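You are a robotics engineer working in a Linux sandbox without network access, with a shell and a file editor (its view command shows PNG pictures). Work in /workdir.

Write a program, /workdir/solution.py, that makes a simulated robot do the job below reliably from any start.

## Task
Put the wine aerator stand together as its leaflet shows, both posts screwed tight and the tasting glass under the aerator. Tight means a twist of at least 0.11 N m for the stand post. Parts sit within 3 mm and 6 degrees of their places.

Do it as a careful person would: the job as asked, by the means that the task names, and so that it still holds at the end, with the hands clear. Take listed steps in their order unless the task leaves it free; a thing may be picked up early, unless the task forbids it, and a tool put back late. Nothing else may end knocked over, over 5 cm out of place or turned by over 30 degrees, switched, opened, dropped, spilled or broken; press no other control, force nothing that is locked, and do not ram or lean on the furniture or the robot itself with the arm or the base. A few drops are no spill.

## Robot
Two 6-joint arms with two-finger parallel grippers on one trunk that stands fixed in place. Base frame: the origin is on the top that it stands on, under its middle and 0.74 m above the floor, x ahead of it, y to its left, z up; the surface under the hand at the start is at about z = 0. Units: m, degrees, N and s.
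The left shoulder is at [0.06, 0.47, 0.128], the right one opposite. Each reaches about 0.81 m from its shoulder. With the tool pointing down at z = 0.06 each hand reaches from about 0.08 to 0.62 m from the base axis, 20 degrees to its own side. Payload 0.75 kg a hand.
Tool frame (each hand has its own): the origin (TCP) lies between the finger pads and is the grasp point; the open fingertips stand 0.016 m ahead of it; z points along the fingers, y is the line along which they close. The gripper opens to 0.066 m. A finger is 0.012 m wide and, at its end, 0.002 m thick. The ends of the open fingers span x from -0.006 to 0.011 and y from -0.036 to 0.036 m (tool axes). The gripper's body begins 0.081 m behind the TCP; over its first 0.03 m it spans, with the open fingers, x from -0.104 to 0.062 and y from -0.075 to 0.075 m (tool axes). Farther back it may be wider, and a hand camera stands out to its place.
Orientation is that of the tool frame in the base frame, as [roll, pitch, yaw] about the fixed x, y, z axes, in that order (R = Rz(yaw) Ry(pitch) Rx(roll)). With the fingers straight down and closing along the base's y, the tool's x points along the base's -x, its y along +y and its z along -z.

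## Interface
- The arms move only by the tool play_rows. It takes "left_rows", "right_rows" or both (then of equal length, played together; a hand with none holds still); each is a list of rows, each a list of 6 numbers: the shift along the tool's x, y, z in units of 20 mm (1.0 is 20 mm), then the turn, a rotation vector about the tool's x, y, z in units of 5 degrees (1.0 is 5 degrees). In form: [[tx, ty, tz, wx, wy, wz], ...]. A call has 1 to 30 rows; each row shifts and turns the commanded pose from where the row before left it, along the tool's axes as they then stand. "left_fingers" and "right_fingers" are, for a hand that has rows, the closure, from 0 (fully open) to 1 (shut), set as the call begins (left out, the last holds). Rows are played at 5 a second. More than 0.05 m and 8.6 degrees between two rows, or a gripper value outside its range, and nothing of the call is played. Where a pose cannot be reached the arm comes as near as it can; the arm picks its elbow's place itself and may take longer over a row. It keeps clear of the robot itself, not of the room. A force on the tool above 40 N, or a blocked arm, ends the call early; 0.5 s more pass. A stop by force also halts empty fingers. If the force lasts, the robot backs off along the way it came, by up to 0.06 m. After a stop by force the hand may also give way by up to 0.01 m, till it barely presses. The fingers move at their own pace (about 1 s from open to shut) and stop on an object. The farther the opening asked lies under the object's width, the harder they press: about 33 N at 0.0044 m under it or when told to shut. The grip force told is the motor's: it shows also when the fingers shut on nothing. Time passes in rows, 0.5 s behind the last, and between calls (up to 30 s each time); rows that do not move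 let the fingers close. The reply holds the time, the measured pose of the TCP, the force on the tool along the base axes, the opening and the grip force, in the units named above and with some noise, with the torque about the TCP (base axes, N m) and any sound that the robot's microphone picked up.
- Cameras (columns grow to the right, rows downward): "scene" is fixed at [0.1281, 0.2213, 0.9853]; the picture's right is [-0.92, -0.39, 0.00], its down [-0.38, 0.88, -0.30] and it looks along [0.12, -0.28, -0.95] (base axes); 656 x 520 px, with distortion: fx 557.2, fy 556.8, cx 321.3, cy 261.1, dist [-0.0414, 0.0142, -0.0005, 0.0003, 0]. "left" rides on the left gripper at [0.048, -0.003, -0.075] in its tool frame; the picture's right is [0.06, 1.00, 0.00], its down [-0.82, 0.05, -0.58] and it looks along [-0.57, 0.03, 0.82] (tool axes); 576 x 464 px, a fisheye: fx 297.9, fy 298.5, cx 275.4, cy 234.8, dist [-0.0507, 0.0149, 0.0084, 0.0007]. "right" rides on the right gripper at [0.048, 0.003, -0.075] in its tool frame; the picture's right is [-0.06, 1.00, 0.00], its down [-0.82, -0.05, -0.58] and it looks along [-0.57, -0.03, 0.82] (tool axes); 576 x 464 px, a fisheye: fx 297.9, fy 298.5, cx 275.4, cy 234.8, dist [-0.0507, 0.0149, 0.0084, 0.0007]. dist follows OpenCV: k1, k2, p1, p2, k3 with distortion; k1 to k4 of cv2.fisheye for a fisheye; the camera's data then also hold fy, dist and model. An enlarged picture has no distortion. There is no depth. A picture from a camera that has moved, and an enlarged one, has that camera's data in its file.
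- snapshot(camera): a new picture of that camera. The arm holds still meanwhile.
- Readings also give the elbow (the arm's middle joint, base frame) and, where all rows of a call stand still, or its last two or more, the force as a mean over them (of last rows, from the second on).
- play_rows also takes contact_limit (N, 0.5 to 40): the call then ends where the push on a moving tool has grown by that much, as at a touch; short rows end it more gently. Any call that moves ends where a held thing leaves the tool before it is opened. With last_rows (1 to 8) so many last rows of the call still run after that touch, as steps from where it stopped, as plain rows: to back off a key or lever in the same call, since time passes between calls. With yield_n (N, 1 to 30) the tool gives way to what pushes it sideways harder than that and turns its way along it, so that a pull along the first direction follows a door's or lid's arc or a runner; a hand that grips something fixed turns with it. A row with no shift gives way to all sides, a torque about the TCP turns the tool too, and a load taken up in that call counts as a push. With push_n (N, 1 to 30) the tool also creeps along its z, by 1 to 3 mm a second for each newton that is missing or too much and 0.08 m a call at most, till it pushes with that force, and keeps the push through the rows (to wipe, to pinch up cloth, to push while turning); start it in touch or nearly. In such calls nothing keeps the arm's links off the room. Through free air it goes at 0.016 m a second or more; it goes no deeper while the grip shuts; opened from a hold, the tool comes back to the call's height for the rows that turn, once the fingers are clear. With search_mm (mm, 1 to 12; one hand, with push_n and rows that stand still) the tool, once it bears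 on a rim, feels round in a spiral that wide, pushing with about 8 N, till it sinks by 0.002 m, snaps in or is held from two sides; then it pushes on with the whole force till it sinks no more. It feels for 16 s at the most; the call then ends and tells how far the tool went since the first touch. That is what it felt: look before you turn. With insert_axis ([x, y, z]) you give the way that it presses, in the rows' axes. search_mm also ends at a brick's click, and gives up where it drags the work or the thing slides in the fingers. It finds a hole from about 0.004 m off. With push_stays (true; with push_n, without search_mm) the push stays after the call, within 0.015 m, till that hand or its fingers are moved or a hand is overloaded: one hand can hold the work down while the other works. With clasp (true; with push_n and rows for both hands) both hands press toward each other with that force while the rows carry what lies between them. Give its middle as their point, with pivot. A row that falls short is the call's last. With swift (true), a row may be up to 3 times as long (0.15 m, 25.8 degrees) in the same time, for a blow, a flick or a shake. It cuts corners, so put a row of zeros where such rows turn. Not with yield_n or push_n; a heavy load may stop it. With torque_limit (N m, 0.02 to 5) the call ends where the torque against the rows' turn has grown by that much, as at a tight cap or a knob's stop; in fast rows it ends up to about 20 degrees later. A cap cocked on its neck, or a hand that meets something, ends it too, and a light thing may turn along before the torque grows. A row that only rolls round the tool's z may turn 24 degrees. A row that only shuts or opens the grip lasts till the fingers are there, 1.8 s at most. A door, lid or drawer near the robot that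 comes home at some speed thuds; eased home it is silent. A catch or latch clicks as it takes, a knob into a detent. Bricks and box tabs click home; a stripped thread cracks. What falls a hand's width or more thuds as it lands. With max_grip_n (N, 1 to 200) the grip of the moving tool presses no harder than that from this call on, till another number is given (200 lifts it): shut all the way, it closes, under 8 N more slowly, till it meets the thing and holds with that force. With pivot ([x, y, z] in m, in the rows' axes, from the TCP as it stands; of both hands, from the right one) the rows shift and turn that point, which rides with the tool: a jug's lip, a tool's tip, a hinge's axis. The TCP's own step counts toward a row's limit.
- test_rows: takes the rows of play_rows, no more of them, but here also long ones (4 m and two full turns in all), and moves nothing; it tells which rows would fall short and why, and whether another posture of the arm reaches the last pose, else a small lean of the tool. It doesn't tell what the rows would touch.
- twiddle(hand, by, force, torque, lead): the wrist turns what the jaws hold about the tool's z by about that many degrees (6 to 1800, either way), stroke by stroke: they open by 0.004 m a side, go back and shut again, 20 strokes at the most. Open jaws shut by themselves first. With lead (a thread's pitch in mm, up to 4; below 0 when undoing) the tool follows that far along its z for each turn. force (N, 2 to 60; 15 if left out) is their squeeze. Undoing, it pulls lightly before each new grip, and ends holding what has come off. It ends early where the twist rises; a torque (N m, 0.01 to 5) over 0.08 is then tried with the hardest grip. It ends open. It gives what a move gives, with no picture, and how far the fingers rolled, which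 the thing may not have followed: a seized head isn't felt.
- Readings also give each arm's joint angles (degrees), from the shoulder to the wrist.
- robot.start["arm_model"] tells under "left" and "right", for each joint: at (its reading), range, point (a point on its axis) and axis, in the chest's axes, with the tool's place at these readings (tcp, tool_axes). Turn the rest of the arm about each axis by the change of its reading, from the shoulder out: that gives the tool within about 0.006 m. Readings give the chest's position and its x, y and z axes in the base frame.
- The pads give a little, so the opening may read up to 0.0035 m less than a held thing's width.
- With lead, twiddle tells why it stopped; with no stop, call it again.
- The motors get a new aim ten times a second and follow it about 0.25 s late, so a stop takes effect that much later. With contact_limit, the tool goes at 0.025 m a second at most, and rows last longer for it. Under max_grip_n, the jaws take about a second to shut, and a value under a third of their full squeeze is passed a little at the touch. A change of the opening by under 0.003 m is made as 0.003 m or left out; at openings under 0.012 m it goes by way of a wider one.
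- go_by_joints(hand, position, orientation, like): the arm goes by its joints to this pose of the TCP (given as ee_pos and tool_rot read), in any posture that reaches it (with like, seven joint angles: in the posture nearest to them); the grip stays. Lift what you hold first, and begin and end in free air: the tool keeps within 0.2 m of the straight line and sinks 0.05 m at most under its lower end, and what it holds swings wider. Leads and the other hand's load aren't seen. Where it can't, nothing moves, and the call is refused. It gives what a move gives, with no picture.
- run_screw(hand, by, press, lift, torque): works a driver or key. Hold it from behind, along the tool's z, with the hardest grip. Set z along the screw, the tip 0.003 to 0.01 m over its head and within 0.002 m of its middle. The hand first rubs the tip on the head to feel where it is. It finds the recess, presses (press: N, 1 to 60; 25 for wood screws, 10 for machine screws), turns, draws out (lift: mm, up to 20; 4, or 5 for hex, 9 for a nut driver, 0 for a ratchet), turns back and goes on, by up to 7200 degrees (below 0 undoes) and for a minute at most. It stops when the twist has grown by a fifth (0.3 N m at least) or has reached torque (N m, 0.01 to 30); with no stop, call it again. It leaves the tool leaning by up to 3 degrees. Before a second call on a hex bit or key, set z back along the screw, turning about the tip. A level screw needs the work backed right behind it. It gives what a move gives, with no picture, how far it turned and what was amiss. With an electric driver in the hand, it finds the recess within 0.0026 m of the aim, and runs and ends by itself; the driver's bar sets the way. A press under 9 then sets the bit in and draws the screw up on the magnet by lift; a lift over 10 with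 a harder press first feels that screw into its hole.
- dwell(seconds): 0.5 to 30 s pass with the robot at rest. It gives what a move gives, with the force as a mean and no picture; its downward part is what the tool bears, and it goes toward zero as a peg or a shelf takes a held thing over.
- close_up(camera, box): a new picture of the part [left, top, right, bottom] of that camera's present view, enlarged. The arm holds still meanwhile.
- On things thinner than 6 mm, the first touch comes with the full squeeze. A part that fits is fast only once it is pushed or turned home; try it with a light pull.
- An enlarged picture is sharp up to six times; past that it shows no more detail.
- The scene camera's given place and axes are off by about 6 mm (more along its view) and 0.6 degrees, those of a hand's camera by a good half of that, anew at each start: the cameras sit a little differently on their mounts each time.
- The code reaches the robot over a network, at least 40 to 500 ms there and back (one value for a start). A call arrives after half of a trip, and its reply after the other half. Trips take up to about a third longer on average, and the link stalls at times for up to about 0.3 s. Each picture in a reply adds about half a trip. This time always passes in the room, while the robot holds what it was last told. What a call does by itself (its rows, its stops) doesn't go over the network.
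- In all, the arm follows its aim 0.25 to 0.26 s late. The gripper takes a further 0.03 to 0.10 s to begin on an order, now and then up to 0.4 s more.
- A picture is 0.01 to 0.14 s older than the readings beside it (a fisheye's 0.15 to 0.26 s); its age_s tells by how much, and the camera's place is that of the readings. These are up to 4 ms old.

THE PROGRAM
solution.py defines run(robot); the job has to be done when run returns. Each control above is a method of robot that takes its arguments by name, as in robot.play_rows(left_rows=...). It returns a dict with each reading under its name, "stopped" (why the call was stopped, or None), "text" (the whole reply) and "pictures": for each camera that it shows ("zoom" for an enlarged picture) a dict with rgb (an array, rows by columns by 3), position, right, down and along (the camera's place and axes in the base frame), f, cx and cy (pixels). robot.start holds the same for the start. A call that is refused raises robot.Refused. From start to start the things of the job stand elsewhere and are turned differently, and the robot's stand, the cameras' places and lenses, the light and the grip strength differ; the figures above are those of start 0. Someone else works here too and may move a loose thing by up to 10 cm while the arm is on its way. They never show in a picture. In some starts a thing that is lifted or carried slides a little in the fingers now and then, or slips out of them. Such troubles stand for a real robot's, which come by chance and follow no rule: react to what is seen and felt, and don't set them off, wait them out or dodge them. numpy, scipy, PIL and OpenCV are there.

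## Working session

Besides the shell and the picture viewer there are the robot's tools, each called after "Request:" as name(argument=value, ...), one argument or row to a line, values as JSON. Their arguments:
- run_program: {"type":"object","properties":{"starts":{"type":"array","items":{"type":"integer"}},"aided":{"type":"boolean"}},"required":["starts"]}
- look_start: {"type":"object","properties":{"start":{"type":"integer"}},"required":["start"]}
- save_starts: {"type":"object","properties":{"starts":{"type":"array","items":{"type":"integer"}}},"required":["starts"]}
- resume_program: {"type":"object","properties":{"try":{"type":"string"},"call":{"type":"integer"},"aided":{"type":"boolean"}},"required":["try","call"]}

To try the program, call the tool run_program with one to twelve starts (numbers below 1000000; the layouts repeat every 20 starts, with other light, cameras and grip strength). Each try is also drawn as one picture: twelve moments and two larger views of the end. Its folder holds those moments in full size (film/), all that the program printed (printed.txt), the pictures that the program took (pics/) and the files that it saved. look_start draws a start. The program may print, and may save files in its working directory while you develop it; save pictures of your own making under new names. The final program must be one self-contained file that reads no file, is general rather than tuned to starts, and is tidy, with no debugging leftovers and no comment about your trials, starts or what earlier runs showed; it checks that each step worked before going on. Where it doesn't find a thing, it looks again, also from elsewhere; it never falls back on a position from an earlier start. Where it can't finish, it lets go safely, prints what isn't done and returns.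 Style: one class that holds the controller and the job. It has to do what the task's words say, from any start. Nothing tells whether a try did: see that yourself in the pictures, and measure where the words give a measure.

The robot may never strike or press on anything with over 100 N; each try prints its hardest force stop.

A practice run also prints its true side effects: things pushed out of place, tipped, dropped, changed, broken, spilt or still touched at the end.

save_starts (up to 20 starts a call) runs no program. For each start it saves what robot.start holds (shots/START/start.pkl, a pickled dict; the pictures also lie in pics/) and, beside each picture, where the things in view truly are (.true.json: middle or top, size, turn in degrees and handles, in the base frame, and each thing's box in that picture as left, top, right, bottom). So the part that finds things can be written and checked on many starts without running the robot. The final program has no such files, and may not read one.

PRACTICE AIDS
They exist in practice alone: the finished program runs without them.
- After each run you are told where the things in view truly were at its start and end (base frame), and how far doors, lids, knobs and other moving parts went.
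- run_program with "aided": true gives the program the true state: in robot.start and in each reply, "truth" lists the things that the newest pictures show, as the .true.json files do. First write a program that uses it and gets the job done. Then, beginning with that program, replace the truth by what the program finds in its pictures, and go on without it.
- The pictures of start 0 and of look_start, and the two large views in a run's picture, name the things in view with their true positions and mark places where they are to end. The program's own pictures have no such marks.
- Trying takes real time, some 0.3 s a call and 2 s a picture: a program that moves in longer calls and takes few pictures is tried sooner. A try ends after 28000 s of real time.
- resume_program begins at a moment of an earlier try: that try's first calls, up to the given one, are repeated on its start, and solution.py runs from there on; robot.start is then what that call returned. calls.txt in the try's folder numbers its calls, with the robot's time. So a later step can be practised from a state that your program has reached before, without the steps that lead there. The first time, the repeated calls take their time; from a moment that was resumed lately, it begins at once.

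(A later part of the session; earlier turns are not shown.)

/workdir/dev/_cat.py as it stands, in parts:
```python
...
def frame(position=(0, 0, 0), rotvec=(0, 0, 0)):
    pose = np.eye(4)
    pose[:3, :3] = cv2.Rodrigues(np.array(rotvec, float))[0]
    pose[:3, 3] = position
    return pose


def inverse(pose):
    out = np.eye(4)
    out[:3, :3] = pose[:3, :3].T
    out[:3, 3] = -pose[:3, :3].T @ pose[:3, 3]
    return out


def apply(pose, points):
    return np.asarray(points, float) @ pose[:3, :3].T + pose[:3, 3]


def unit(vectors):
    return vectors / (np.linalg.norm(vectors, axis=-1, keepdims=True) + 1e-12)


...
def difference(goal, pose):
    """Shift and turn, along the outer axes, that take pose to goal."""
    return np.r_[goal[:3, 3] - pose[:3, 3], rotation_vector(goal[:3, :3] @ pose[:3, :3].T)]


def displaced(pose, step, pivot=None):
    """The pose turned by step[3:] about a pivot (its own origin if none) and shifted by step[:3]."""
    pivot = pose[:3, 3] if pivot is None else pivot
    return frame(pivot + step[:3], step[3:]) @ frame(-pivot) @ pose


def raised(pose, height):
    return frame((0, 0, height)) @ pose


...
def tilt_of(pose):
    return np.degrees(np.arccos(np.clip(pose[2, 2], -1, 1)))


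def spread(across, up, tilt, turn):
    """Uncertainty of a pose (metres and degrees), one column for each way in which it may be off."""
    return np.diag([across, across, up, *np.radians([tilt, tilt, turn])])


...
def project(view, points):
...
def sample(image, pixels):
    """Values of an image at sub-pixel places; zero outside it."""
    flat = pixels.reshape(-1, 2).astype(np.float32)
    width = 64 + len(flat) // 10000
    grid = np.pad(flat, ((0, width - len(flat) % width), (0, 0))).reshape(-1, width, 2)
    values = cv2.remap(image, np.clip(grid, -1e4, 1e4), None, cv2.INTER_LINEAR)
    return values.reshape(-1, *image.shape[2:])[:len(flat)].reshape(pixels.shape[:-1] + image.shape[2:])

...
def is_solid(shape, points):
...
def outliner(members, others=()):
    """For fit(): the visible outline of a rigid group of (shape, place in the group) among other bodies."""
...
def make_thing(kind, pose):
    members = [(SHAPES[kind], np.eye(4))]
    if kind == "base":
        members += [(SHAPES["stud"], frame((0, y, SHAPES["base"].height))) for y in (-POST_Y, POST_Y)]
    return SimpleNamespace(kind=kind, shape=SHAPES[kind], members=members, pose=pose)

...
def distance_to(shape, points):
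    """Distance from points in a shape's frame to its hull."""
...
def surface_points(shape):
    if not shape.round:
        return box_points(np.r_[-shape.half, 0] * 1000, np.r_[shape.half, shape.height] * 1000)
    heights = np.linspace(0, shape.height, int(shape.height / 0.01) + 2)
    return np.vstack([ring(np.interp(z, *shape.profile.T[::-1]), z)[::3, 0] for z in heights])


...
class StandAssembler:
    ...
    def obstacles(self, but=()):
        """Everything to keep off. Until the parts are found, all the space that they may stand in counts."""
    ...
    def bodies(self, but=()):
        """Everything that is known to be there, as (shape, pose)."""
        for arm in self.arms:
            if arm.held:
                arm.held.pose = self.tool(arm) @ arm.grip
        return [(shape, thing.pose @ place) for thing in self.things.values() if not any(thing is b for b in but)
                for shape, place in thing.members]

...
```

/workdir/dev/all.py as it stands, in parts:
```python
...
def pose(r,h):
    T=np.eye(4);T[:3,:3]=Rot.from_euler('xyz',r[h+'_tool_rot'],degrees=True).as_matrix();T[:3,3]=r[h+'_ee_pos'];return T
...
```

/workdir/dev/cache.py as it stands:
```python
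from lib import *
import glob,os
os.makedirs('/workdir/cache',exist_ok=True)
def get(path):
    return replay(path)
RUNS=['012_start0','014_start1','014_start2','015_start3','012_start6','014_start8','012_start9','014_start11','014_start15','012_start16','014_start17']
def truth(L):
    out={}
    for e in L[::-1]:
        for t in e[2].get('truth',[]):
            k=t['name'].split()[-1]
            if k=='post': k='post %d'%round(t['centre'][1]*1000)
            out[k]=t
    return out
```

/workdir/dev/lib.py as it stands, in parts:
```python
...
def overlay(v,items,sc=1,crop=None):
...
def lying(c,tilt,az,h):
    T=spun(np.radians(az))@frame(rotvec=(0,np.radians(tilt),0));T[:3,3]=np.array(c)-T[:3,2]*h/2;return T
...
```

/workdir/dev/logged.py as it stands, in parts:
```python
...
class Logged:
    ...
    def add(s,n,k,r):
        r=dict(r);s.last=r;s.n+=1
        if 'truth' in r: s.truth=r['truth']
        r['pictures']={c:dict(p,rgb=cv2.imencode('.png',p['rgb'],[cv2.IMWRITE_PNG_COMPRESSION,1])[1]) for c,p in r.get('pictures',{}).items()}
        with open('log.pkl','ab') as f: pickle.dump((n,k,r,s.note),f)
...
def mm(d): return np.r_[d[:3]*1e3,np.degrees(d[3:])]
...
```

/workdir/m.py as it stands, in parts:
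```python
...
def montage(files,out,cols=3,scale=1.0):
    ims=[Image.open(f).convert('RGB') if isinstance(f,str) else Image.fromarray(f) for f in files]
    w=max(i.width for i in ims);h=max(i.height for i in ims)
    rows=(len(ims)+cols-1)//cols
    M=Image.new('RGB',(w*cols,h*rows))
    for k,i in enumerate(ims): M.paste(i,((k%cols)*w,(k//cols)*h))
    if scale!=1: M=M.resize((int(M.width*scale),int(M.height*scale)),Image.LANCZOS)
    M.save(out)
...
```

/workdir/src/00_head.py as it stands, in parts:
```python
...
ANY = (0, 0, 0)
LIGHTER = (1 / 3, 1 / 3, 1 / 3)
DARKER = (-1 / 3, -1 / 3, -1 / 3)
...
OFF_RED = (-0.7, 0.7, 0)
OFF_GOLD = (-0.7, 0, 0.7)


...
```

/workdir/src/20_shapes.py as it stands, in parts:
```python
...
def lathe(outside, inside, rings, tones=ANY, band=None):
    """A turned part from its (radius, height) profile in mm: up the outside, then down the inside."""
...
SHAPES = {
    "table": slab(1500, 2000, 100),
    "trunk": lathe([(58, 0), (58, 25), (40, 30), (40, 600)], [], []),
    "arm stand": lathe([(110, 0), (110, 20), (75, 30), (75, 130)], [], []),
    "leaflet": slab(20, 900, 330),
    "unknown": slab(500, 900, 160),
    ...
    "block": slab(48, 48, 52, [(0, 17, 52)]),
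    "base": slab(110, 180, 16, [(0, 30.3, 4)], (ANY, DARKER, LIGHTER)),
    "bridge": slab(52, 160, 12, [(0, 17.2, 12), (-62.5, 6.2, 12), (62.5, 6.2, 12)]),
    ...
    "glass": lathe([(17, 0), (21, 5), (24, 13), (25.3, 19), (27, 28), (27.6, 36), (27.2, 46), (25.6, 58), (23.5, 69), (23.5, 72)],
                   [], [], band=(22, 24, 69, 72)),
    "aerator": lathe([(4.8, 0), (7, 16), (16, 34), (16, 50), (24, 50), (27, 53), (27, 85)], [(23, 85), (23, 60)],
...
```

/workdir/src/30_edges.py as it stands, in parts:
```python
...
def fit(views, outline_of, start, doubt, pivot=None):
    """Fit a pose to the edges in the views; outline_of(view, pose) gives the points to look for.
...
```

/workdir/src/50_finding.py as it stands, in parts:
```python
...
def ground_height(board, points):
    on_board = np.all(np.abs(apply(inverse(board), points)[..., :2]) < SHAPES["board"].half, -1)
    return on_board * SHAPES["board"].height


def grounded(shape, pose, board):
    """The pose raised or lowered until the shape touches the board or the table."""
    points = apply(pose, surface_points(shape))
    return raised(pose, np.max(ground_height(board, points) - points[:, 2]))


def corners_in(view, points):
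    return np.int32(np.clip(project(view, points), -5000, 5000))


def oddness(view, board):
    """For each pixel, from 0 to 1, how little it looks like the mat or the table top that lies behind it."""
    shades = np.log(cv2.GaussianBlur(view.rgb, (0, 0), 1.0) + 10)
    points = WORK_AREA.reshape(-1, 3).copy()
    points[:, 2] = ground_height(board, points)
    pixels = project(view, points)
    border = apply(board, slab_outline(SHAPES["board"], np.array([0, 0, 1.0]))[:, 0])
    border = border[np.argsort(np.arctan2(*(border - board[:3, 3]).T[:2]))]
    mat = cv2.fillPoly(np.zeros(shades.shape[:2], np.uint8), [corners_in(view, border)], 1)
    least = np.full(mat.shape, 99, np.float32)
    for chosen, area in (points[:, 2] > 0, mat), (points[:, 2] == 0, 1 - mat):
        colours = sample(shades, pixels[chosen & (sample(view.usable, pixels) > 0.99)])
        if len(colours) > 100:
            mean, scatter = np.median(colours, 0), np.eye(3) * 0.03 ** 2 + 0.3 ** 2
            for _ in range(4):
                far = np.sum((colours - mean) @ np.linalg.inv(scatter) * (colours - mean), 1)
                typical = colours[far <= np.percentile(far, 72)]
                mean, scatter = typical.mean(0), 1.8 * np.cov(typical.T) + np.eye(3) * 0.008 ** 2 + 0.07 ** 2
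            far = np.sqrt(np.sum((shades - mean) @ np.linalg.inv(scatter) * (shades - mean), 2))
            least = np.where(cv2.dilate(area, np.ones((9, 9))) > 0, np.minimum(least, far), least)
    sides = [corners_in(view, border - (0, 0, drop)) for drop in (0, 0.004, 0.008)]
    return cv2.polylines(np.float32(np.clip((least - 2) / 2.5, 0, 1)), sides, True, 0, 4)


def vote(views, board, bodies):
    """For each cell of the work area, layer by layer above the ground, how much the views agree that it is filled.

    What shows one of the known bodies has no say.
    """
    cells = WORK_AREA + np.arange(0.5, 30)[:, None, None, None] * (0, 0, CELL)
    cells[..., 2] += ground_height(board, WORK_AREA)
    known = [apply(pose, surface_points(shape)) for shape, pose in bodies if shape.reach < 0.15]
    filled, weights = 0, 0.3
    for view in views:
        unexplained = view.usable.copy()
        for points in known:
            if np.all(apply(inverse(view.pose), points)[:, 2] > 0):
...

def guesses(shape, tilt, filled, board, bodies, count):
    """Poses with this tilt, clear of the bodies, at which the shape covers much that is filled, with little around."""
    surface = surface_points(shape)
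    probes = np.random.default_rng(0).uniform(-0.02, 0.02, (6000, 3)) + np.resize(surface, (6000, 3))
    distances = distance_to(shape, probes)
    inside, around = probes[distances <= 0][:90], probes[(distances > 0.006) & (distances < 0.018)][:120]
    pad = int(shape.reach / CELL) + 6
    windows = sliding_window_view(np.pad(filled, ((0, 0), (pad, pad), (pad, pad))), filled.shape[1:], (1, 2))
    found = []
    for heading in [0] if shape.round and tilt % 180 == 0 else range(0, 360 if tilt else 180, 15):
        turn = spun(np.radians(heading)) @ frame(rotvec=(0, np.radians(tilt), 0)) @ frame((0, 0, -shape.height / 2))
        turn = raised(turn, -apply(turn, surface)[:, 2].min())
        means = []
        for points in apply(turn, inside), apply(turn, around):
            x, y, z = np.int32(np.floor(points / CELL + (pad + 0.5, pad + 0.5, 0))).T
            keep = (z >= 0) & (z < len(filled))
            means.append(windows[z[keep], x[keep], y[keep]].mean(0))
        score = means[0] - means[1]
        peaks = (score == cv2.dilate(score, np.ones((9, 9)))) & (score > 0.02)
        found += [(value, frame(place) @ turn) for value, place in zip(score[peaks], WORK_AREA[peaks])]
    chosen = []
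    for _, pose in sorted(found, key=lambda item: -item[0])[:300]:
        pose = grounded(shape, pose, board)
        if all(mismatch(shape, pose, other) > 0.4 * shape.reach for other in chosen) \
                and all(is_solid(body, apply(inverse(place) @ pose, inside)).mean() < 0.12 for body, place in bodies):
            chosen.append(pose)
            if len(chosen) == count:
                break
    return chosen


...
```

```bash
cd /workdir && python3 - <<'EOF'
p='src/50_finding.py';s=open(p).read()
a=s.index('def corners_in(')
b=s.index('def guesses(')
s=s[:a]+'''def corners_in(view, points):
    return np.int32(np.clip(project(view, points), -5000, 5000))


def patch_mask(view, pose, low, high):
    """Marks the pixels that show a level rectangle."""
    corners = [(low[0], low[1], 0), (high[0], low[1], 0), (high[0], high[1], 0), (low[0], high[1], 0)]
    border = apply(pose, np.vstack([np.linspace(a, b, 40) for a, b in zip(corners, corners[1:] + corners[:1])]))
    return cv2.fillPoly(np.zeros(view.usable.shape, np.uint8), [corners_in(view, border)], 1)


def clues(view, board):
    """For each pixel, from 0 to 1: how little it looks like the mat or the table top behind it, and how red it is."""
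    shades = np.log(cv2.GaussianBlur(view.rgb, (0, 0), 1.0) + 10)
    points = WORK_AREA.reshape(-1, 3).copy()
    points[:, 2] = ground_height(board, points)
    pixels, half = project(view, points), SHAPES["board"].half
    mat, foot = (patch_mask(view, raised(board, z), -half, half) for z in (SHAPES["board"].height, 0))
    least = np.full(mat.shape, 99, np.float32)
    for chosen, area in (points[:, 2] > 0, mat), (points[:, 2] == 0, 1 - mat):
        colours = sample(shades, pixels[chosen & (sample(view.usable, pixels) > 0.99)])
        if len(colours) > 100:
            mean, scatter = np.median(colours, 0), np.eye(3) * 0.03 ** 2 + 0.3 ** 2
            for _ in range(4):
                far = np.sum((colours - mean) @ np.linalg.inv(scatter) * (colours - mean), 1)
                typical = colours[far <= np.percentile(far, 72)]
                mean, scatter = typical.mean(0), 1.8 * np.cov(typical.T) + np.eye(3) * 0.008 ** 2 + 0.07 ** 2
            far = np.sqrt(np.sum((shades - mean) @ np.linalg.inv(scatter) * (shades - mean), 2))
            least = np.where(area > 0, far, least)
    rim = cv2.dilate(mat | foot, np.ones((5, 5))) > cv2.erode(mat, np.ones((5, 5)))
    odd, red = ~rim * (least - 2) / 2.5, (shades[..., 0] - shades[..., 1] - 0.45) / 0.2
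    return np.float32(np.clip(np.dstack([odd, red]), 0, 1))


def vote(views, board, bodies):
    """For each cell of the work area, layer by layer above the ground, how much of each clue the views see there.

    What shows one of the known bodies, or lies beyond the work area, has no say.
    """
    cells = WORK_AREA + np.arange(0.5, 30)[:, None, None, None] * (0, 0, CELL)
    cells[..., 2] += ground_height(board, WORK_AREA)
    known = [apply(pose, surface_points(shape)) for shape, pose in bodies if shape.reach < 0.35]
    filled, weights = 0, 0.3
    for view in views:
        unexplained = view.usable * patch_mask(view, np.eye(4), (-0.01, -0.55), (board[0, 3] + 0.19, 0.55))
        for points in known:
            ahead = points[unit(apply(inverse(view.pose), points))[:, 2] > 0.3]
            if len(ahead):
                cv2.fillConvexPoly(unexplained, cv2.convexHull(corners_in(view, ahead)), 0)
        pixels = project(view, cells)
        weight = sample(unexplained, pixels) * 0.06 / np.sum((cells - view.pose[:3, 3]) ** 2, -1).clip(0.02, 0.2)
        filled, weights = filled + weight[..., None] * sample(clues(view, board), pixels), weights + weight
    return np.float32(filled / weights[..., None])


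def overlap(points, bodies):
    """The greatest share of the points that lies within one of the bodies."""
    shares = [distance_to(shape, apply(inverse(pose), points)) <= 0 if shape.round
              else is_solid(shape, apply(inverse(pose), points)) for shape, pose in bodies]
    return np.mean(shares, 1).max()


'''+s[b:]
s=s.replace('''    inside, around = probes[distances <= 0][:90], probes[(distances > 0.006) & (distances < 0.018)][:120]
''','''    inside = probes[distances <= 0 if shape.round else is_solid(shape, probes)][:120]
    around = probes[(distances > 0.003) & (distances < 0.018)][:200]
''')
s=s.replace('''def guesses(shape, tilt, filled, board, bodies, count):
    """Poses with this tilt, clear''','''def guesses(shape, tilt, perch, filled, board, bodies, count):
    """Poses with this tilt and height over the ground, clear''')
s=s.replace("turn = raised(turn, -apply(turn, surface)[:, 2].min())","turn = raised(turn, perch - apply(turn, surface)[:, 2].min())")
s=s.replace("pose = grounded(shape, pose, board)","pose = raised(grounded(shape, pose, board), perch)")
s=s.replace("all(is_solid(body, apply(inverse(place) @ pose, inside)).mean() < 0.12 for body, place in bodies)","overlap(apply(pose, inside), bodies) < 0.12")
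s=s.replace("score = means[0] - means[1]","score = means[0] - 0.7 * means[1]")
open(p,'w').write(s)
EOF
cat > dev/t9.py <<'EOF'
from cache import *
TILTS=dict(bridge=[(0,.01),(0,0)],aerator=[0,68,180],base=[0],block=[0],post=[0,90],dish=[0,22,180],strainer=[0,45,180],glass=[0,78,180])
for r in RUNS[int(sys.argv[1])::2]:
    job,views,L=get('/workdir/runs/'+r);views=views[:12];B=job.things['board'].pose;T=truth(L);print(r)
    off=B[:3,3]-(*T['board']['centre'][:2],0)
    fixed=[b for b in job.obstacles() if not any(b[0] is SHAPES[n] for n in('unknown','table','board'))]
    for k in 'aerator bridge block base post post dish strainer glass'.split():
        if k in('aerator','block','dish','glass'):H=vote(views,B,fixed)
        sh=SHAPES[k];t0=time.time();res=[]
        cs=[np.add(t['centre'],off) for n,t in T.items() if n.startswith(k)] or [np.add(T['base']['centre'],off)+(-.04,-.17,0)]
        for tl in TILTS[k]:
          tl,pe=tl if isinstance(tl,tuple) else (tl,0)
          for i,g in enumerate(guesses(sh,tl,pe,H[...,int(k=='aerator')],B,fixed,4)):
            c=apply(g,(0,0,sh.height/2));near=sorted(views,key=lambda v:np.linalg.norm(v.pose[:3,3]-c)+1-sample(v.usable,project(v,c[None]))[0])[:5]
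            f=fit(near,outliner(make_thing(k,g).members,[b for b in fixed if b[0].reach<.15]),g,spread(.007,.0012+.002*(tl%180>0),1+6*(tl%180>0),6*(not sh.round or tl%180>0)),c)
            e=min(np.linalg.norm((apply(f.pose,(0,0,sh.height/2))-c0)[:2]) for c0 in cs)
            res.append((f.score,tl,i,e,f))
        res.sort(key=lambda x:-x[0]);f=res[0][4];fixed+=[(s,f.pose@p) for s,p in make_thing(k,g).members]
        if res[0][3]>.009 or f.score<.45 or res[0][2]>1 or k in('dish','strainer'): print(f'   {k:8}{time.time()-t0:4.1f}s tilt {tilt_of(f.pose):3.0f} ',' '.join(f"{s:.2f}{'*' if e<.009 else ''}({tl},{i})" for s,tl,i,e,_ in res[:4]))
EOF
cd dev && export OMP_NUM_THREADS=1 OPENBLAS_NUM_THREADS=1 && (python3 t9.py 0 & python3 t9.py 1 > /tmp/o2; wait; cat /tmp/o2)
```

```text
012_start0
   block    0.6s tilt   0  0.63*(0,3) 0.15(0,0) 0.15(0,1) 0.14(0,2)
   dish     1.9s tilt 180  0.64*(180,0) 0.57*(0,0) 0.57*(22,1) 0.57*(22,0)
   strainer 2.1s tilt   1  0.52*(0,0) 0.34*(45,2) 0.32*(45,3) 0.30*(180,0)
   glass    2.5s tilt   1  0.39*(0,0) 0.19(180,2) 0.16*(180,0) 0.16(78,3)
014_start2
   base     1.6s tilt   0  0.43*(0,0) 0.15*(0,2) 0.15*(0,1) 0.10(0,3)
   dish     2.0s tilt   0  0.54*(22,3) 0.53*(0,1) 0.52*(180,1) 0.39(22,1)
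   strainer 2.3s tilt   0  0.57*(0,0) 0.34*(45,1) 0.33*(45,0) 0.33*(180,0)
   glass    2.4s tilt   1  0.42*(0,0) 0.16*(180,0) 0.16(180,2) 0.15(78,0)
012_start6
   block    0.5s tilt   0  0.62*(0,3) 0.13(0,0) 0.13(0,2) 0.13(0,1)
   dish     1.9s tilt 179  0.56*(180,0) 0.48*(22,1) 0.48*(22,2) 0.48*(0,0)
   strainer 2.5s tilt   0  0.55*(0,0) 0.27*(180,0) 0.20(180,3) 0.14(45,1)
   glass    2.8s tilt   2  0.40*(0,0) 0.27(78,1) 0.21(180,1) 0.20(180,3)
012_start9
   base     1.6s tilt   0  0.42*(0,0) 0.15*(0,2) 0.14*(0,1) 0.05(0,3)
   dish     1.7s tilt   5  0.42(22,1) 0.41(180,0) 0.40*(22,2) 0.40*(22,3)
   strainer 2.2s tilt 180  0.23(180,0) 0.17(0,2) 0.15(45,3) 0.15(0,0)
   glass    2.2s tilt   2  0.39*(0,0) 0.21*(78,1) 0.19(180,3) 0.13(78,0)
014_start15
   block    0.6s tilt   0  0.64*(0,2) 0.64*(0,0) 0.64*(0,1) 0.15(0,3)
   dish     2.0s tilt 180  0.62*(180,0) 0.58*(0,0) 0.58*(22,0) 0.45*(22,1)
   strainer 2.3s tilt   0  0.58*(0,1) 0.26*(180,1) 0.20(45,2) 0.19(45,3)
   glass    2.2s tilt   1  0.42*(0,0) 0.27(180,1) 0.23*(180,0) 0.22(78,2)
014_start17
   block    0.6s tilt   0  0.70*(0,2) 0.70*(0,1) 0.70*(0,0) 0.18(0,3)
   dish     2.0s tilt 179  0.60*(180,0) 0.58*(22,1) 0.58*(0,0) 0.45*(22,2)
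   strainer 2.1s tilt   0  0.65*(0,1) 0.27*(180,1) 0.19(0,3) 0.19(45,0)
014_start1
   dish     2.0s tilt 180  0.61*(180,1) 0.59*(0,1) 0.59*(22,2) 0.42(22,0)
   strainer 2.4s tilt   0  0.60*(0,0) 0.38*(45,0) 0.38*(45,1) 0.37*(45,2)
   glass    1.9s tilt  75  0.33*(78,3) 0.18(180,1) 0.18(0,1) 0.16*(0,0)
015_start3
   dish     2.0s tilt 179  0.68*(180,0) 0.59*(0,0) 0.59*(22,0) 0.43*(22,1)
   strainer 2.3s tilt   1  0.50*(0,0) 0.32*(45,1) 0.30*(45,0) 0.30*(45,3)
   glass    2.3s tilt   0  0.42*(0,0) 0.19(0,1) 0.15*(180,0) 0.14(78,1)
014_start8
   dish     1.7s tilt  22  0.47*(22,2) 0.47*(22,1) 0.47*(22,0) 0.36(180,3)
   strainer 2.0s tilt   0  0.58*(0,0) 0.36*(45,1) 0.33*(45,2) 0.31*(180,0)
   glass    2.5s tilt   1  0.42*(0,0) 0.19(180,1) 0.17(0,1) 0.16*(180,0)
014_start11
   block    0.6s tilt   0  0.65*(0,3) 0.65*(0,2) 0.14(0,0) 0.13(0,1)
   dish     1.9s tilt 180  0.65*(180,0) 0.58*(0,0) 0.58*(22,2) 0.58*(22,1)
   strainer 2.2s tilt  37  0.42*(45,1) 0.18*(180,0) 0.18(45,3) 0.15*(0,0)
   glass    2.8s tilt   1  0.43*(0,0) 0.28(78,1) 0.26(180,2) 0.16*(180,0)
012_start16
   block    0.7s tilt   0  0.68*(0,2) 0.14(0,0) 0.13(0,3) 0.12(0,1)
   base     1.7s tilt   0  0.42*(0,0) 0.15*(0,2) 0.14*(0,3) 0.05(0,1)
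   dish     1.9s tilt 179  0.66*(180,0) 0.58*(22,1) 0.58*(22,2) 0.58*(0,0)
   strainer 2.2s tilt   0  0.61*(0,0) 0.38*(45,0) 0.38*(45,1) 0.36*(45,2)
   glass    2.4s tilt 179  0.26(180,1) 0.11(78,3) 0.11(78,0) 0.11(78,2)
```

```bash
cd /workdir && cat > dev/t10.py <<'EOF'
from cache import *
job,views,L=get('/workdir/runs/012_start16');views=views[:12];B=job.things['board'].pose;T=truth(L)
print(np.array([v.score for v in views]),mm(difference(B,frame((*T['board']['centre'][:2],0)))))
th=make_thing('base',B@frame((-.02,0,.01)));f=fit(views,outliner(th.members),th.pose,spread(.004,.001,.3,1));print(f.score,mm(difference(f.pose,th.pose)))
ims=[overlay(v,[(outliner(th.members),f.pose)],2,360) for v in (views[0],views[1],views[6],views[7])]
c=np.array(T['glass']['centre'])+B[:3,3]-(*T['board']['centre'][:2],0)
for v in views:
    p=project(v,c[None])[0]
    if sample(v.usable,p[None])[0]>.5:
        ims.append(cv2.resize(cv2.getRectSubPix(v.rgb,(150,150),tuple(map(float,p))),(360,360),interpolation=cv2.INTER_CUBIC).clip(0,255).astype(np.uint8))
montage(ims[:12],'/workdir/v/a.png',4,1)
EOF
cd dev && python3 t10.py
```

```text
[0.67 0.59 0.58 0.72 0.58 0.67 0.7  0.63 0.56 0.68 0.57 0.69] [-5.16 -2.11  0.    0.    0.   -0.49]
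0.5034216920899441 [-0.07  0.14  1.08  0.03 -0.04  0.02]
```

View /workdir/v/a.png

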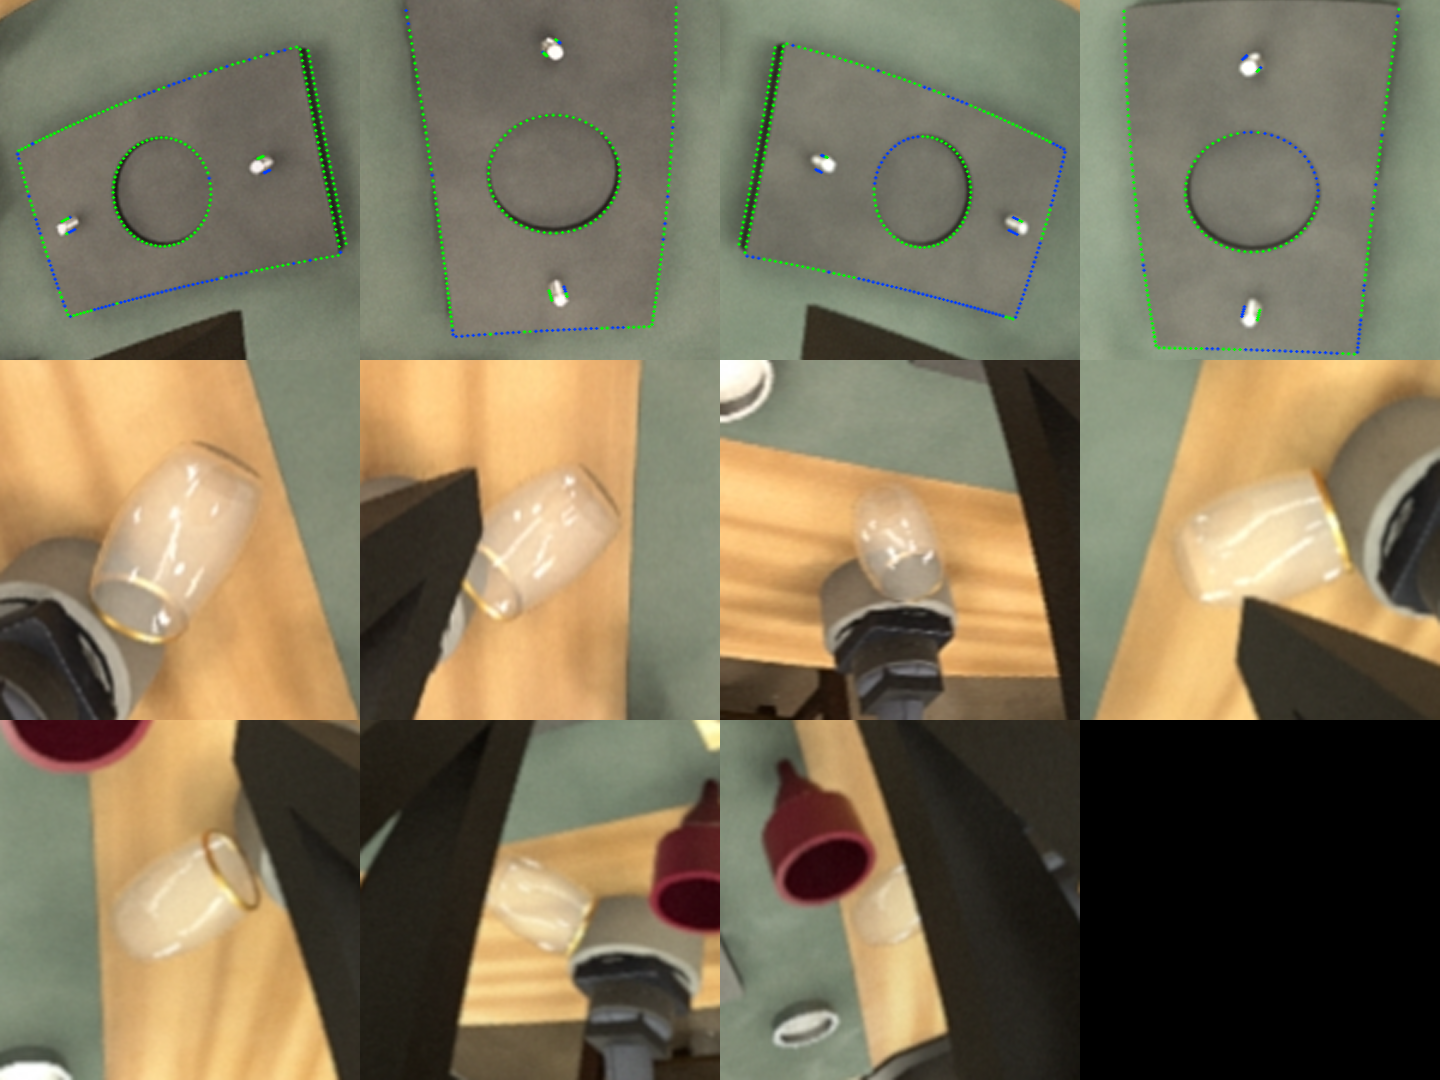

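```bash
cd /workdir && python3 - <<'EOF'
p='src/00_head.py';s=open(p).read()
s=s.replace("OFF_GOLD = (-0.7, 0, 0.7)\n","""ONTO_MAT = (-1.5, 1.5, 0)
OFF_GLASS = (0, 0, -1)

# For each kind: the fit that leaves no doubt, and how it may rest (tilt in degrees, height over the ground).
RESTS = {
    "aerator": (0.38, [(0, 0), (68, 0), (180, 0), (90, 0)]),
    "bridge": (0.53, [(0, 0.01), (0, 0), (12, 0)]),
    "base": (0.4, [(0, 0)]),
    "block": (0.45, [(0, 0)]),
    "post": (0.46, [(0, 0), (90, 0)]),
    "strainer": (0.46, [(0, 0), (45, 0), (180, 0)]),
    "dish": (0.46, [(0, 0), (22, 0), (180, 0)]),
    "glass": (0.35, [(0, 0), (78, 0), (180, 0)]),
}
NAMES = ("aerator", "bridge", "base", "block", "first post", "second post", "strainer", "dish", "glass")
""")
open(p,'w').write(s)
p='src/20_shapes.py';s=open(p).read()
s=s.replace("(ANY, DARKER, LIGHTER))","(ONTO_MAT, DARKER, LIGHTER))").replace("[], [], band=(22, 24, 69, 72))","[], [], OFF_GLASS, (22, 24, 69, 72))")
s=s.replace('lathe([(58, 0), (58, 25), (40, 30), (40, 600)], [], [])','lathe([(55, 0), (55, 25), (40, 30), (40, 600)], [], [])')
open(p,'w').write(s)
p='src/50_finding.py';s=open(p).read()
s+='''

def middle(thing, pose=None):
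    return apply(thing.pose if pose is None else pose, (0, 0, thing.shape.height / 2))


def nearest(views, point, count):
    """The views that show a point from closest by."""
    return sorted(views, key=lambda view: np.linalg.norm(view.pose[:3, 3] - point)
                  - sample(view.usable, project(view, point[None]))[0])[:count]


def levelled(pose, pivot):
    """The pose turned about a pivot until its z axis is plumb."""
    axis = pose[:3, 2]
    turn = np.cross(axis, (0, 0, np.sign(axis[2])))
    return displaced(pose, np.r_[0, 0, 0, unit(turn) * np.arcsin(np.linalg.norm(turn))], pivot)
'''
open(p,'w').write(s)
p='src/60_controller.py';s=open(p).read()
s+='''
    def refit(self, thing, views, across, up, tilt, start=None):
        """Fits a thing to the views that show it best, given how far it may be off (metres and degrees)."""
        start = thing.pose if start is None else start
        centre = middle(thing, start)
        turn = tilt if thing.shape.round else np.degrees(across / thing.shape.reach)
        return fit(nearest(views, centre, 6), outliner(thing.members, self.bodies(but=[thing])), start,
                   spread(across, up, tilt, turn), centre)

    def candidates(self, kind, views, filled, count):
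        """Fits of a kind of thing at its likeliest places, best first; no more are tried once one leaves no doubt."""
        sure, rests = RESTS[kind]
        thing, found = make_thing(kind, np.eye(4)), []
        others = [body for body in self.obstacles() if body[0] is not SHAPES["unknown"]]
        for tilt, perch in rests:
            for pose in guesses(thing.shape, tilt, perch, filled[..., int(kind == "aerator")],
                                self.things["board"].pose, others, count):
                doubt = (0.003, 7) if tilt % 180 else (0.0012, 1)
                result = self.refit(thing, views, 0.007, *doubt, pose)
                if result.score > 0.55 * sure:
                    again = self.refit(thing, views, 0.007 if result.score < sure else 0.002, *doubt, result.pose)
                    sunk = (grounded(thing.shape, again.pose, self.things["board"].pose) - again.pose)[2, 3]
                    result = again if abs(sunk + perch) < 0.005 else result
                result.score *= 0.85 if tilt == 180 else 1
                found.append(result)
                if result.score > sure:
                    return [result]
        return sorted(found, key=lambda result: -result.score)

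    def adopt(self, name, pose, views):
        thing = self.things[name] = make_thing(name.split()[-1], pose)
        if abs(pose[2, 2]) > 0.997:
            thing.pose = self.refit(thing, views, 0.001, 0.001, 0, levelled(pose, middle(thing))).pose

    def identify(self, views):
        """Takes in the missing things that the views show beyond doubt. Returns the candidates for the others."""
        doubtful = {}
        for count in (3, 5, 12):
            missing = [name for name in NAMES if name not in self.things]
            if missing:
                filled = vote(views, self.things["board"].pose, self.obstacles())
            for name in missing:
                kind = name.split()[-1]
                found = doubtful[name] = self.candidates(kind, views, filled, count)
                if found and found[0].score > RESTS[kind][0] * (0.85 if count == 12 else 1):
                    self.adopt(name, doubtful.pop(name)[0].pose, views)
        return doubtful
'''
open(p,'w').write(s)
EOF
cat > dev/t9.py <<'EOF'
from cache import *
for r in RUNS[int(sys.argv[1])::2]:
    job,views,L=get('/workdir/runs/'+r);views=views[:12];B=job.things['board'].pose;T=truth(L)
    A=B@inverse(frame((*T['board']['centre'][:2],0)));t0=time.time()
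    d=job.identify(views);out=[]
    for n,th in job.things.items():
        if n=='board':continue
        cs=[apply(A,t['centre']) for m,t in T.items() if m.startswith(th.kind)] or [apply(A,np.add(T['base']['centre'],(-.04,-.17,0)))]
        e=min(np.linalg.norm((middle(th)-c)[:2]) for c in cs)
        out.append(f"{th.kind[:3]} {job.refit(th,views,.0003,.0003,.1).score:.2f} e{e*1e3:.0f}"+(f" t{tilt_of(th.pose):.0f}" if tilt_of(th.pose)>.1 else ''))
    print(r[9:],f'{time.time()-t0:.0f}s',' | '.join(out),{n:[(round(x.score,2),round(tilt_of(x.pose)),middle(make_thing(n.split()[-1],x.pose)).round(3)) for x in f[:3]] for n,f in d.items()})
EOF
cd dev && export OMP_NUM_THREADS=1 OPENBLAS_NUM_THREADS=1 && (python3 t9.py 0 & python3 t9.py 1 > /tmp/o2; wait; cat /tmp/o2)
```

```text
0 10s aer 0.50 e1 t69 | bri 0.65 e1 | bas 0.53 e1 | pos 0.53 e1 | pos 0.59 e0 | str 0.52 e1 | dis 0.57 e0 | gla 0.37 e0 | blo 0.61 e1 {}
2 8s aer 0.49 e0 | bri 0.67 e0 | bas 0.44 e0 | blo 0.69 e0 | pos 0.56 e1 | pos 0.58 e1 | str 0.57 e0 | dis 0.52 e0 | gla 0.37 e1 {}
6 31s aer 0.52 e0 | bri 0.63 e1 | bas 0.50 e1 | pos 0.53 e0 | pos 0.58 e0 | dis 0.48 e1 | blo 0.64 e1 | str 0.55 e1 | gla 0.32 e1 {}
9 24s aer 0.59 e0 | bri 0.64 e0 | bas 0.43 e0 | blo 0.49 e0 | pos 0.56 e0 | pos 0.55 e0 | str 0.59 e0 | gla 0.33 e1 | dis 0.39 e0 t20 {}
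15 28s aer 0.57 e0 | bri 0.66 e0 | blo 0.64 e0 | pos 0.52 e0 | pos 0.57 e0 | dis 0.55 e0 | bas 0.50 e0 | str 0.58 e0 | gla 0.35 e0 {}
17 8s aer 0.51 e0 t69 | bri 0.72 e0 | bas 0.57 e1 | blo 0.68 e1 | pos 0.59 e1 | pos 0.61 e1 | str 0.64 e1 | dis 0.55 e1 | gla 0.41 e0 {}
1 12s aer 0.61 e0 | bri 0.71 e0 | bas 0.57 e0 | blo 0.67 e0 | pos 0.65 e0 | pos 0.68 e0 | str 0.61 e0 | dis 0.57 e0 | gla 0.36 e1 t76 {}
3 9s aer 0.55 e1 | bri 0.58 e1 | blo 0.52 e1 | pos 0.46 e0 | pos 0.58 e1 | str 0.50 e1 | dis 0.58 e1 | gla 0.38 e2 | bas 0.52 e1 {}
8 8s aer 0.60 e0 | bri 0.67 e0 | bas 0.54 e0 | blo 0.64 e0 | pos 0.59 e0 | pos 0.63 e0 | str 0.56 e0 | dis 0.48 e0 t22 | gla 0.37 e1 {}
11 23s aer 0.57 e1 | bri 0.66 e1 | bas 0.50 e0 | blo 0.65 e1 | pos 0.59 e1 | pos 0.67 e0 | dis 0.58 e1 | gla 0.37 e1 | str 0.43 e0 t37 {}
16 24s aer 0.55 e0 | bri 0.66 e0 | bas 0.44 e0 | blo 0.66 e0 | pos 0.58 e0 | pos 0.58 e0 | str 0.61 e0 | dis 0.55 e0 {'glass': [(0.22, 179, array([ 0.23, -0.17,  0.04])), (0.17, 179, array([ 0.38, -0.23,  0.05])), (0.15, 180, array([ 0.37, -0.17,  0.04]))]}
```

```bash
cd /workdir && cat > dev/t10.py <<'EOF'
from cache import *
ims=[]
for r in('012_start16','014_start1'):
    job,views,L=get('/workdir/runs/'+r);views=views[:12];B=job.things['board'].pose;T=truth(L)
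    job.identify(views);job.things.pop('glass',None)
    H=vote(views,B,job.obstacles())[...,0]
    im=cv2.resize(np.uint8(np.clip(400*np.dstack([H[2],H[5],H[9]]),0,255))[::-1,::-1],None,fx=3,fy=3,interpolation=0);ims.append(im)
    others=[b for b in job.obstacles() if b[0] is not SHAPES['unknown']]
    th=make_thing('glass',np.eye(4))
    for g in guesses(th.shape,78,0,H,B,others,10):
        f=job.refit(th,views,.007,.003,7,g);print(middle(th,g)*1e3,np.degrees(np.arctan2(g[1,2],g[0,2])).round(),round(f.score,2),middle(th,f.pose)*1e3,np.degrees(np.arctan2(f.pose[1,2],f.pose[0,2])).round())
    c=np.array(T['glass']['centre'])+B[:3,3]-(*T['board']['centre'][:2],0);print(c)
    for az in range(0,360,30):
        g=lying(c,78,az,.072);f=job.refit(th,views,.004,.003,7,g)
        if f.score>.2:print(az,round(f.score,2),middle(th,f.pose)*1e3,np.degrees(np.arctan2(f.pose[1,2],f.pose[0,2])).round(),overlap(apply(f.pose,surface_points(th.shape)),others))
    for v in nearest(views,c,2): ims.append(np.uint8(255*clues(v,B)[...,[0,0,1]]*v.usable[...,None]))
montage(ims,'/workdir/v/a.png',3,.8)
EOF
cd dev && python3 t10.py
```

```text
[355.   210.    38.28] 105.0 0.09 [376.21 215.39  40.63] 101.0
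[360.   210.    38.28] -105.0 0.07 [367.92 205.11  39.78] -108.0
[355.   215.    38.28] 75.0 0.09 [367.22 223.31  37.71] 72.0
[350.   210.    38.28] -75.0 0.04 [359.55 205.69  39.49] -73.0
[ 380.   -155.     38.28] -30.0 0.08 [ 377.2  -145.54   43.84] -29.0
[ 390.   -160.     38.28] -60.0 0.05 [ 390.33 -158.72   36.67] -56.0
[355.   215.    38.28] -135.0 0.08 [364.27 202.56  37.08] -141.0
[ 380.   -155.     38.28] 165.0 0.08 [ 388.9  -157.07   36.5 ] 162.0
[ 375.   -155.     38.28] 135.0 0.07 [ 388.63 -162.26   39.37] 146.0
[350.   215.    38.28] -45.0 0.06 [370.86 213.25  41.69] -54.0
[0.08 0.03 0.03]
180 0.2 [73.97 31.36 27.54] -153.0 0.08743169398907104
210 0.34 [80.78 34.8  27.57] -139.0 0.03278688524590164
240 0.34 [80.75 34.9  27.61] -139.0 0.03825136612021858
[110.   230.    28.28] -45.0 0.12 [115.34 230.23  29.24] -39.0
[105.   230.    28.28] -15.0 0.12 [ 99.68 229.31  27.26] -10.0
[110.   225.    28.28] 15.0 0.16 [119.89 228.17  32.24] 7.0
[115.   230.    28.28] 180.0 0.36 [122.05 227.88  28.  ] -179.0
[105.   230.    28.28] 150.0 0.37 [121.97 227.77  27.77] -179.0
[110.   230.    28.28] 45.0 0.1 [115.   237.89  34.15] 45.0
[115.   230.    28.28] -135.0 0.24 [114.66 236.18  23.34] -165.0
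[105.   235.    28.28] -75.0 0.14 [109.05 242.84  27.24] -80.0
[120.   220.    28.28] 105.0 0.13 [116.03 215.12  26.63] 96.0
[520.   -10.    37.07] -75.0 0.26 [529.42 -11.58  44.59] -76.0
[0.12 0.23 0.03]
150 0.3 [123.61 226.78  29.07] 174.0 0.0
180 0.36 [122.07 227.83  28.05] -179.0 0.00546448087431694
210 0.34 [121.78 228.16  27.77] -178.0 0.02185792349726776
```

View /workdir/v/a.png

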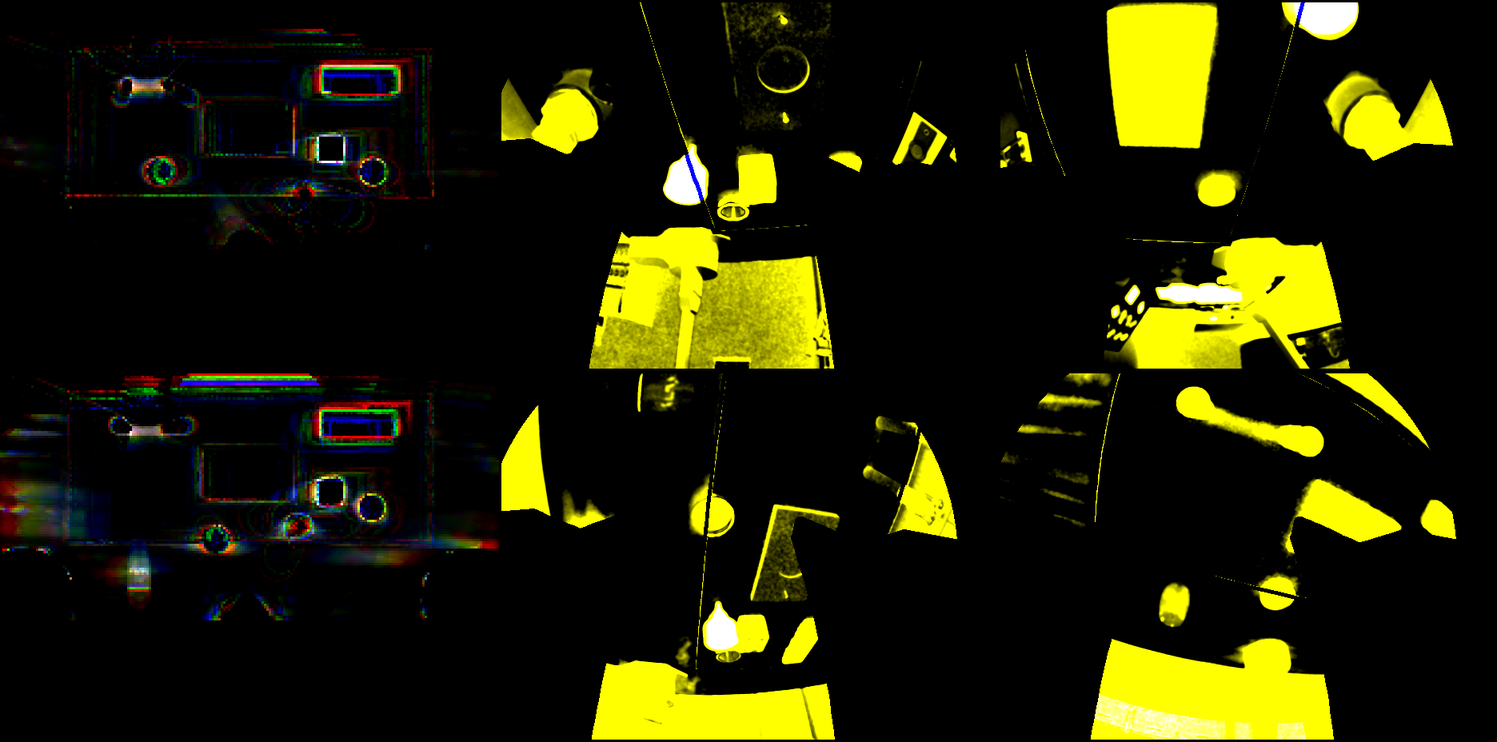

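```bash
cd /workdir && python3 - <<'EOF'
p='src/50_finding.py';s=open(p).read()
s=s.replace("def clues(view, board):","def clues(view, board, unexplained):")
s=s.replace("pixels[chosen & (sample(view.usable, pixels) > 0.99)]","pixels[chosen & (sample(unexplained, pixels) > 0.99)]")
s=s.replace("sample(clues(view, board), pixels), weights + weight","sample(clues(view, board, unexplained), pixels)\n        weights = weights + weight").replace("filled, weights = filled + weight[..., None]","filled = filled + weight[..., None]")
s=s.replace("        pixels = project(view, cells)\n","        unexplained, pixels = cv2.erode(unexplained, np.ones((5, 5))), project(view, cells)\n")
s=s.replace("(board[0, 3] + 0.19, 0.55)","(board[0, 3] + 0.175, 0.55)")
open(p,'w').write(s)
EOF
cd dev && sed -i 's/^    for v in nearest(views,c,2).*$/    for v in nearest(views,c,2): ims.append(np.uint8(255*clues(v,B,v.usable)[...,[0,0,1]]*v.usable[...,None]))/' t10.py && python3 t10.py
```

```text
[85.   35.   28.28] 45.0 0.14 [77.91 31.69 30.99] 38.0
[85.   40.   28.28] -150.0 0.34 [80.79 34.82 27.61] -139.0
[355.   210.    38.28] -90.0 0.12 [362.3  214.83  39.11] -99.0
[85.   35.   28.28] 15.0 0.12 [84.91 37.32 25.76] 21.0
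[85.   35.   28.28] 75.0 0.09 [82.47 22.1  28.5 ] 65.0
[355.   215.    38.28] 75.0 0.09 [367.22 223.31  37.71] 72.0
[85.   35.   28.28] 180.0 0.13 [93.76 30.47 29.17] -173.0
[345.   215.    38.28] -60.0 0.05 [355.08 208.09  39.03] -68.0
[355.   210.    38.28] 105.0 0.09 [376.21 215.39  40.63] 101.0
[90.   35.   28.28] -120.0 0.35 [80.43 34.82 27.09] -139.0
[0.08 0.03 0.03]
180 0.2 [73.97 31.36 27.54] -153.0 0.08743169398907104
210 0.34 [80.78 34.8  27.57] -139.0 0.03278688524590164
240 0.34 [80.75 34.9  27.61] -139.0 0.03825136612021858
[115.   230.    28.28] -15.0 0.13 [118.15 227.71  29.52] -9.0
[110.   230.    28.28] -45.0 0.12 [115.34 230.23  29.24] -39.0
[115.   230.    28.28] 180.0 0.36 [122.05 227.88  28.  ] -179.0
[115.   230.    28.28] 15.0 0.13 [122.39 228.1   31.97] 7.0
[115.   235.    28.28] -75.0 0.16 [114.6  241.95  33.71] -89.0
[115.   230.    28.28] -135.0 0.24 [114.66 236.18  23.34] -165.0
[120.   235.    28.28] -105.0 0.16 [117.27 239.97  32.73] -94.0
[115.   230.    28.28] 45.0 0.1 [123.58 237.35  30.88] 39.0
[120.   230.    28.28] 120.0 0.12 [121.85 234.45  27.26] 130.0
[120.   230.    28.28] 150.0 0.3 [123.79 226.8   29.16] 176.0
[0.12 0.23 0.03]
150 0.3 [123.61 226.78  29.07] 174.0 0.0
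180 0.36 [122.07 227.83  28.05] -179.0 0.00546448087431694
210 0.34 [121.78 228.16  27.77] -178.0 0.02185792349726776
```

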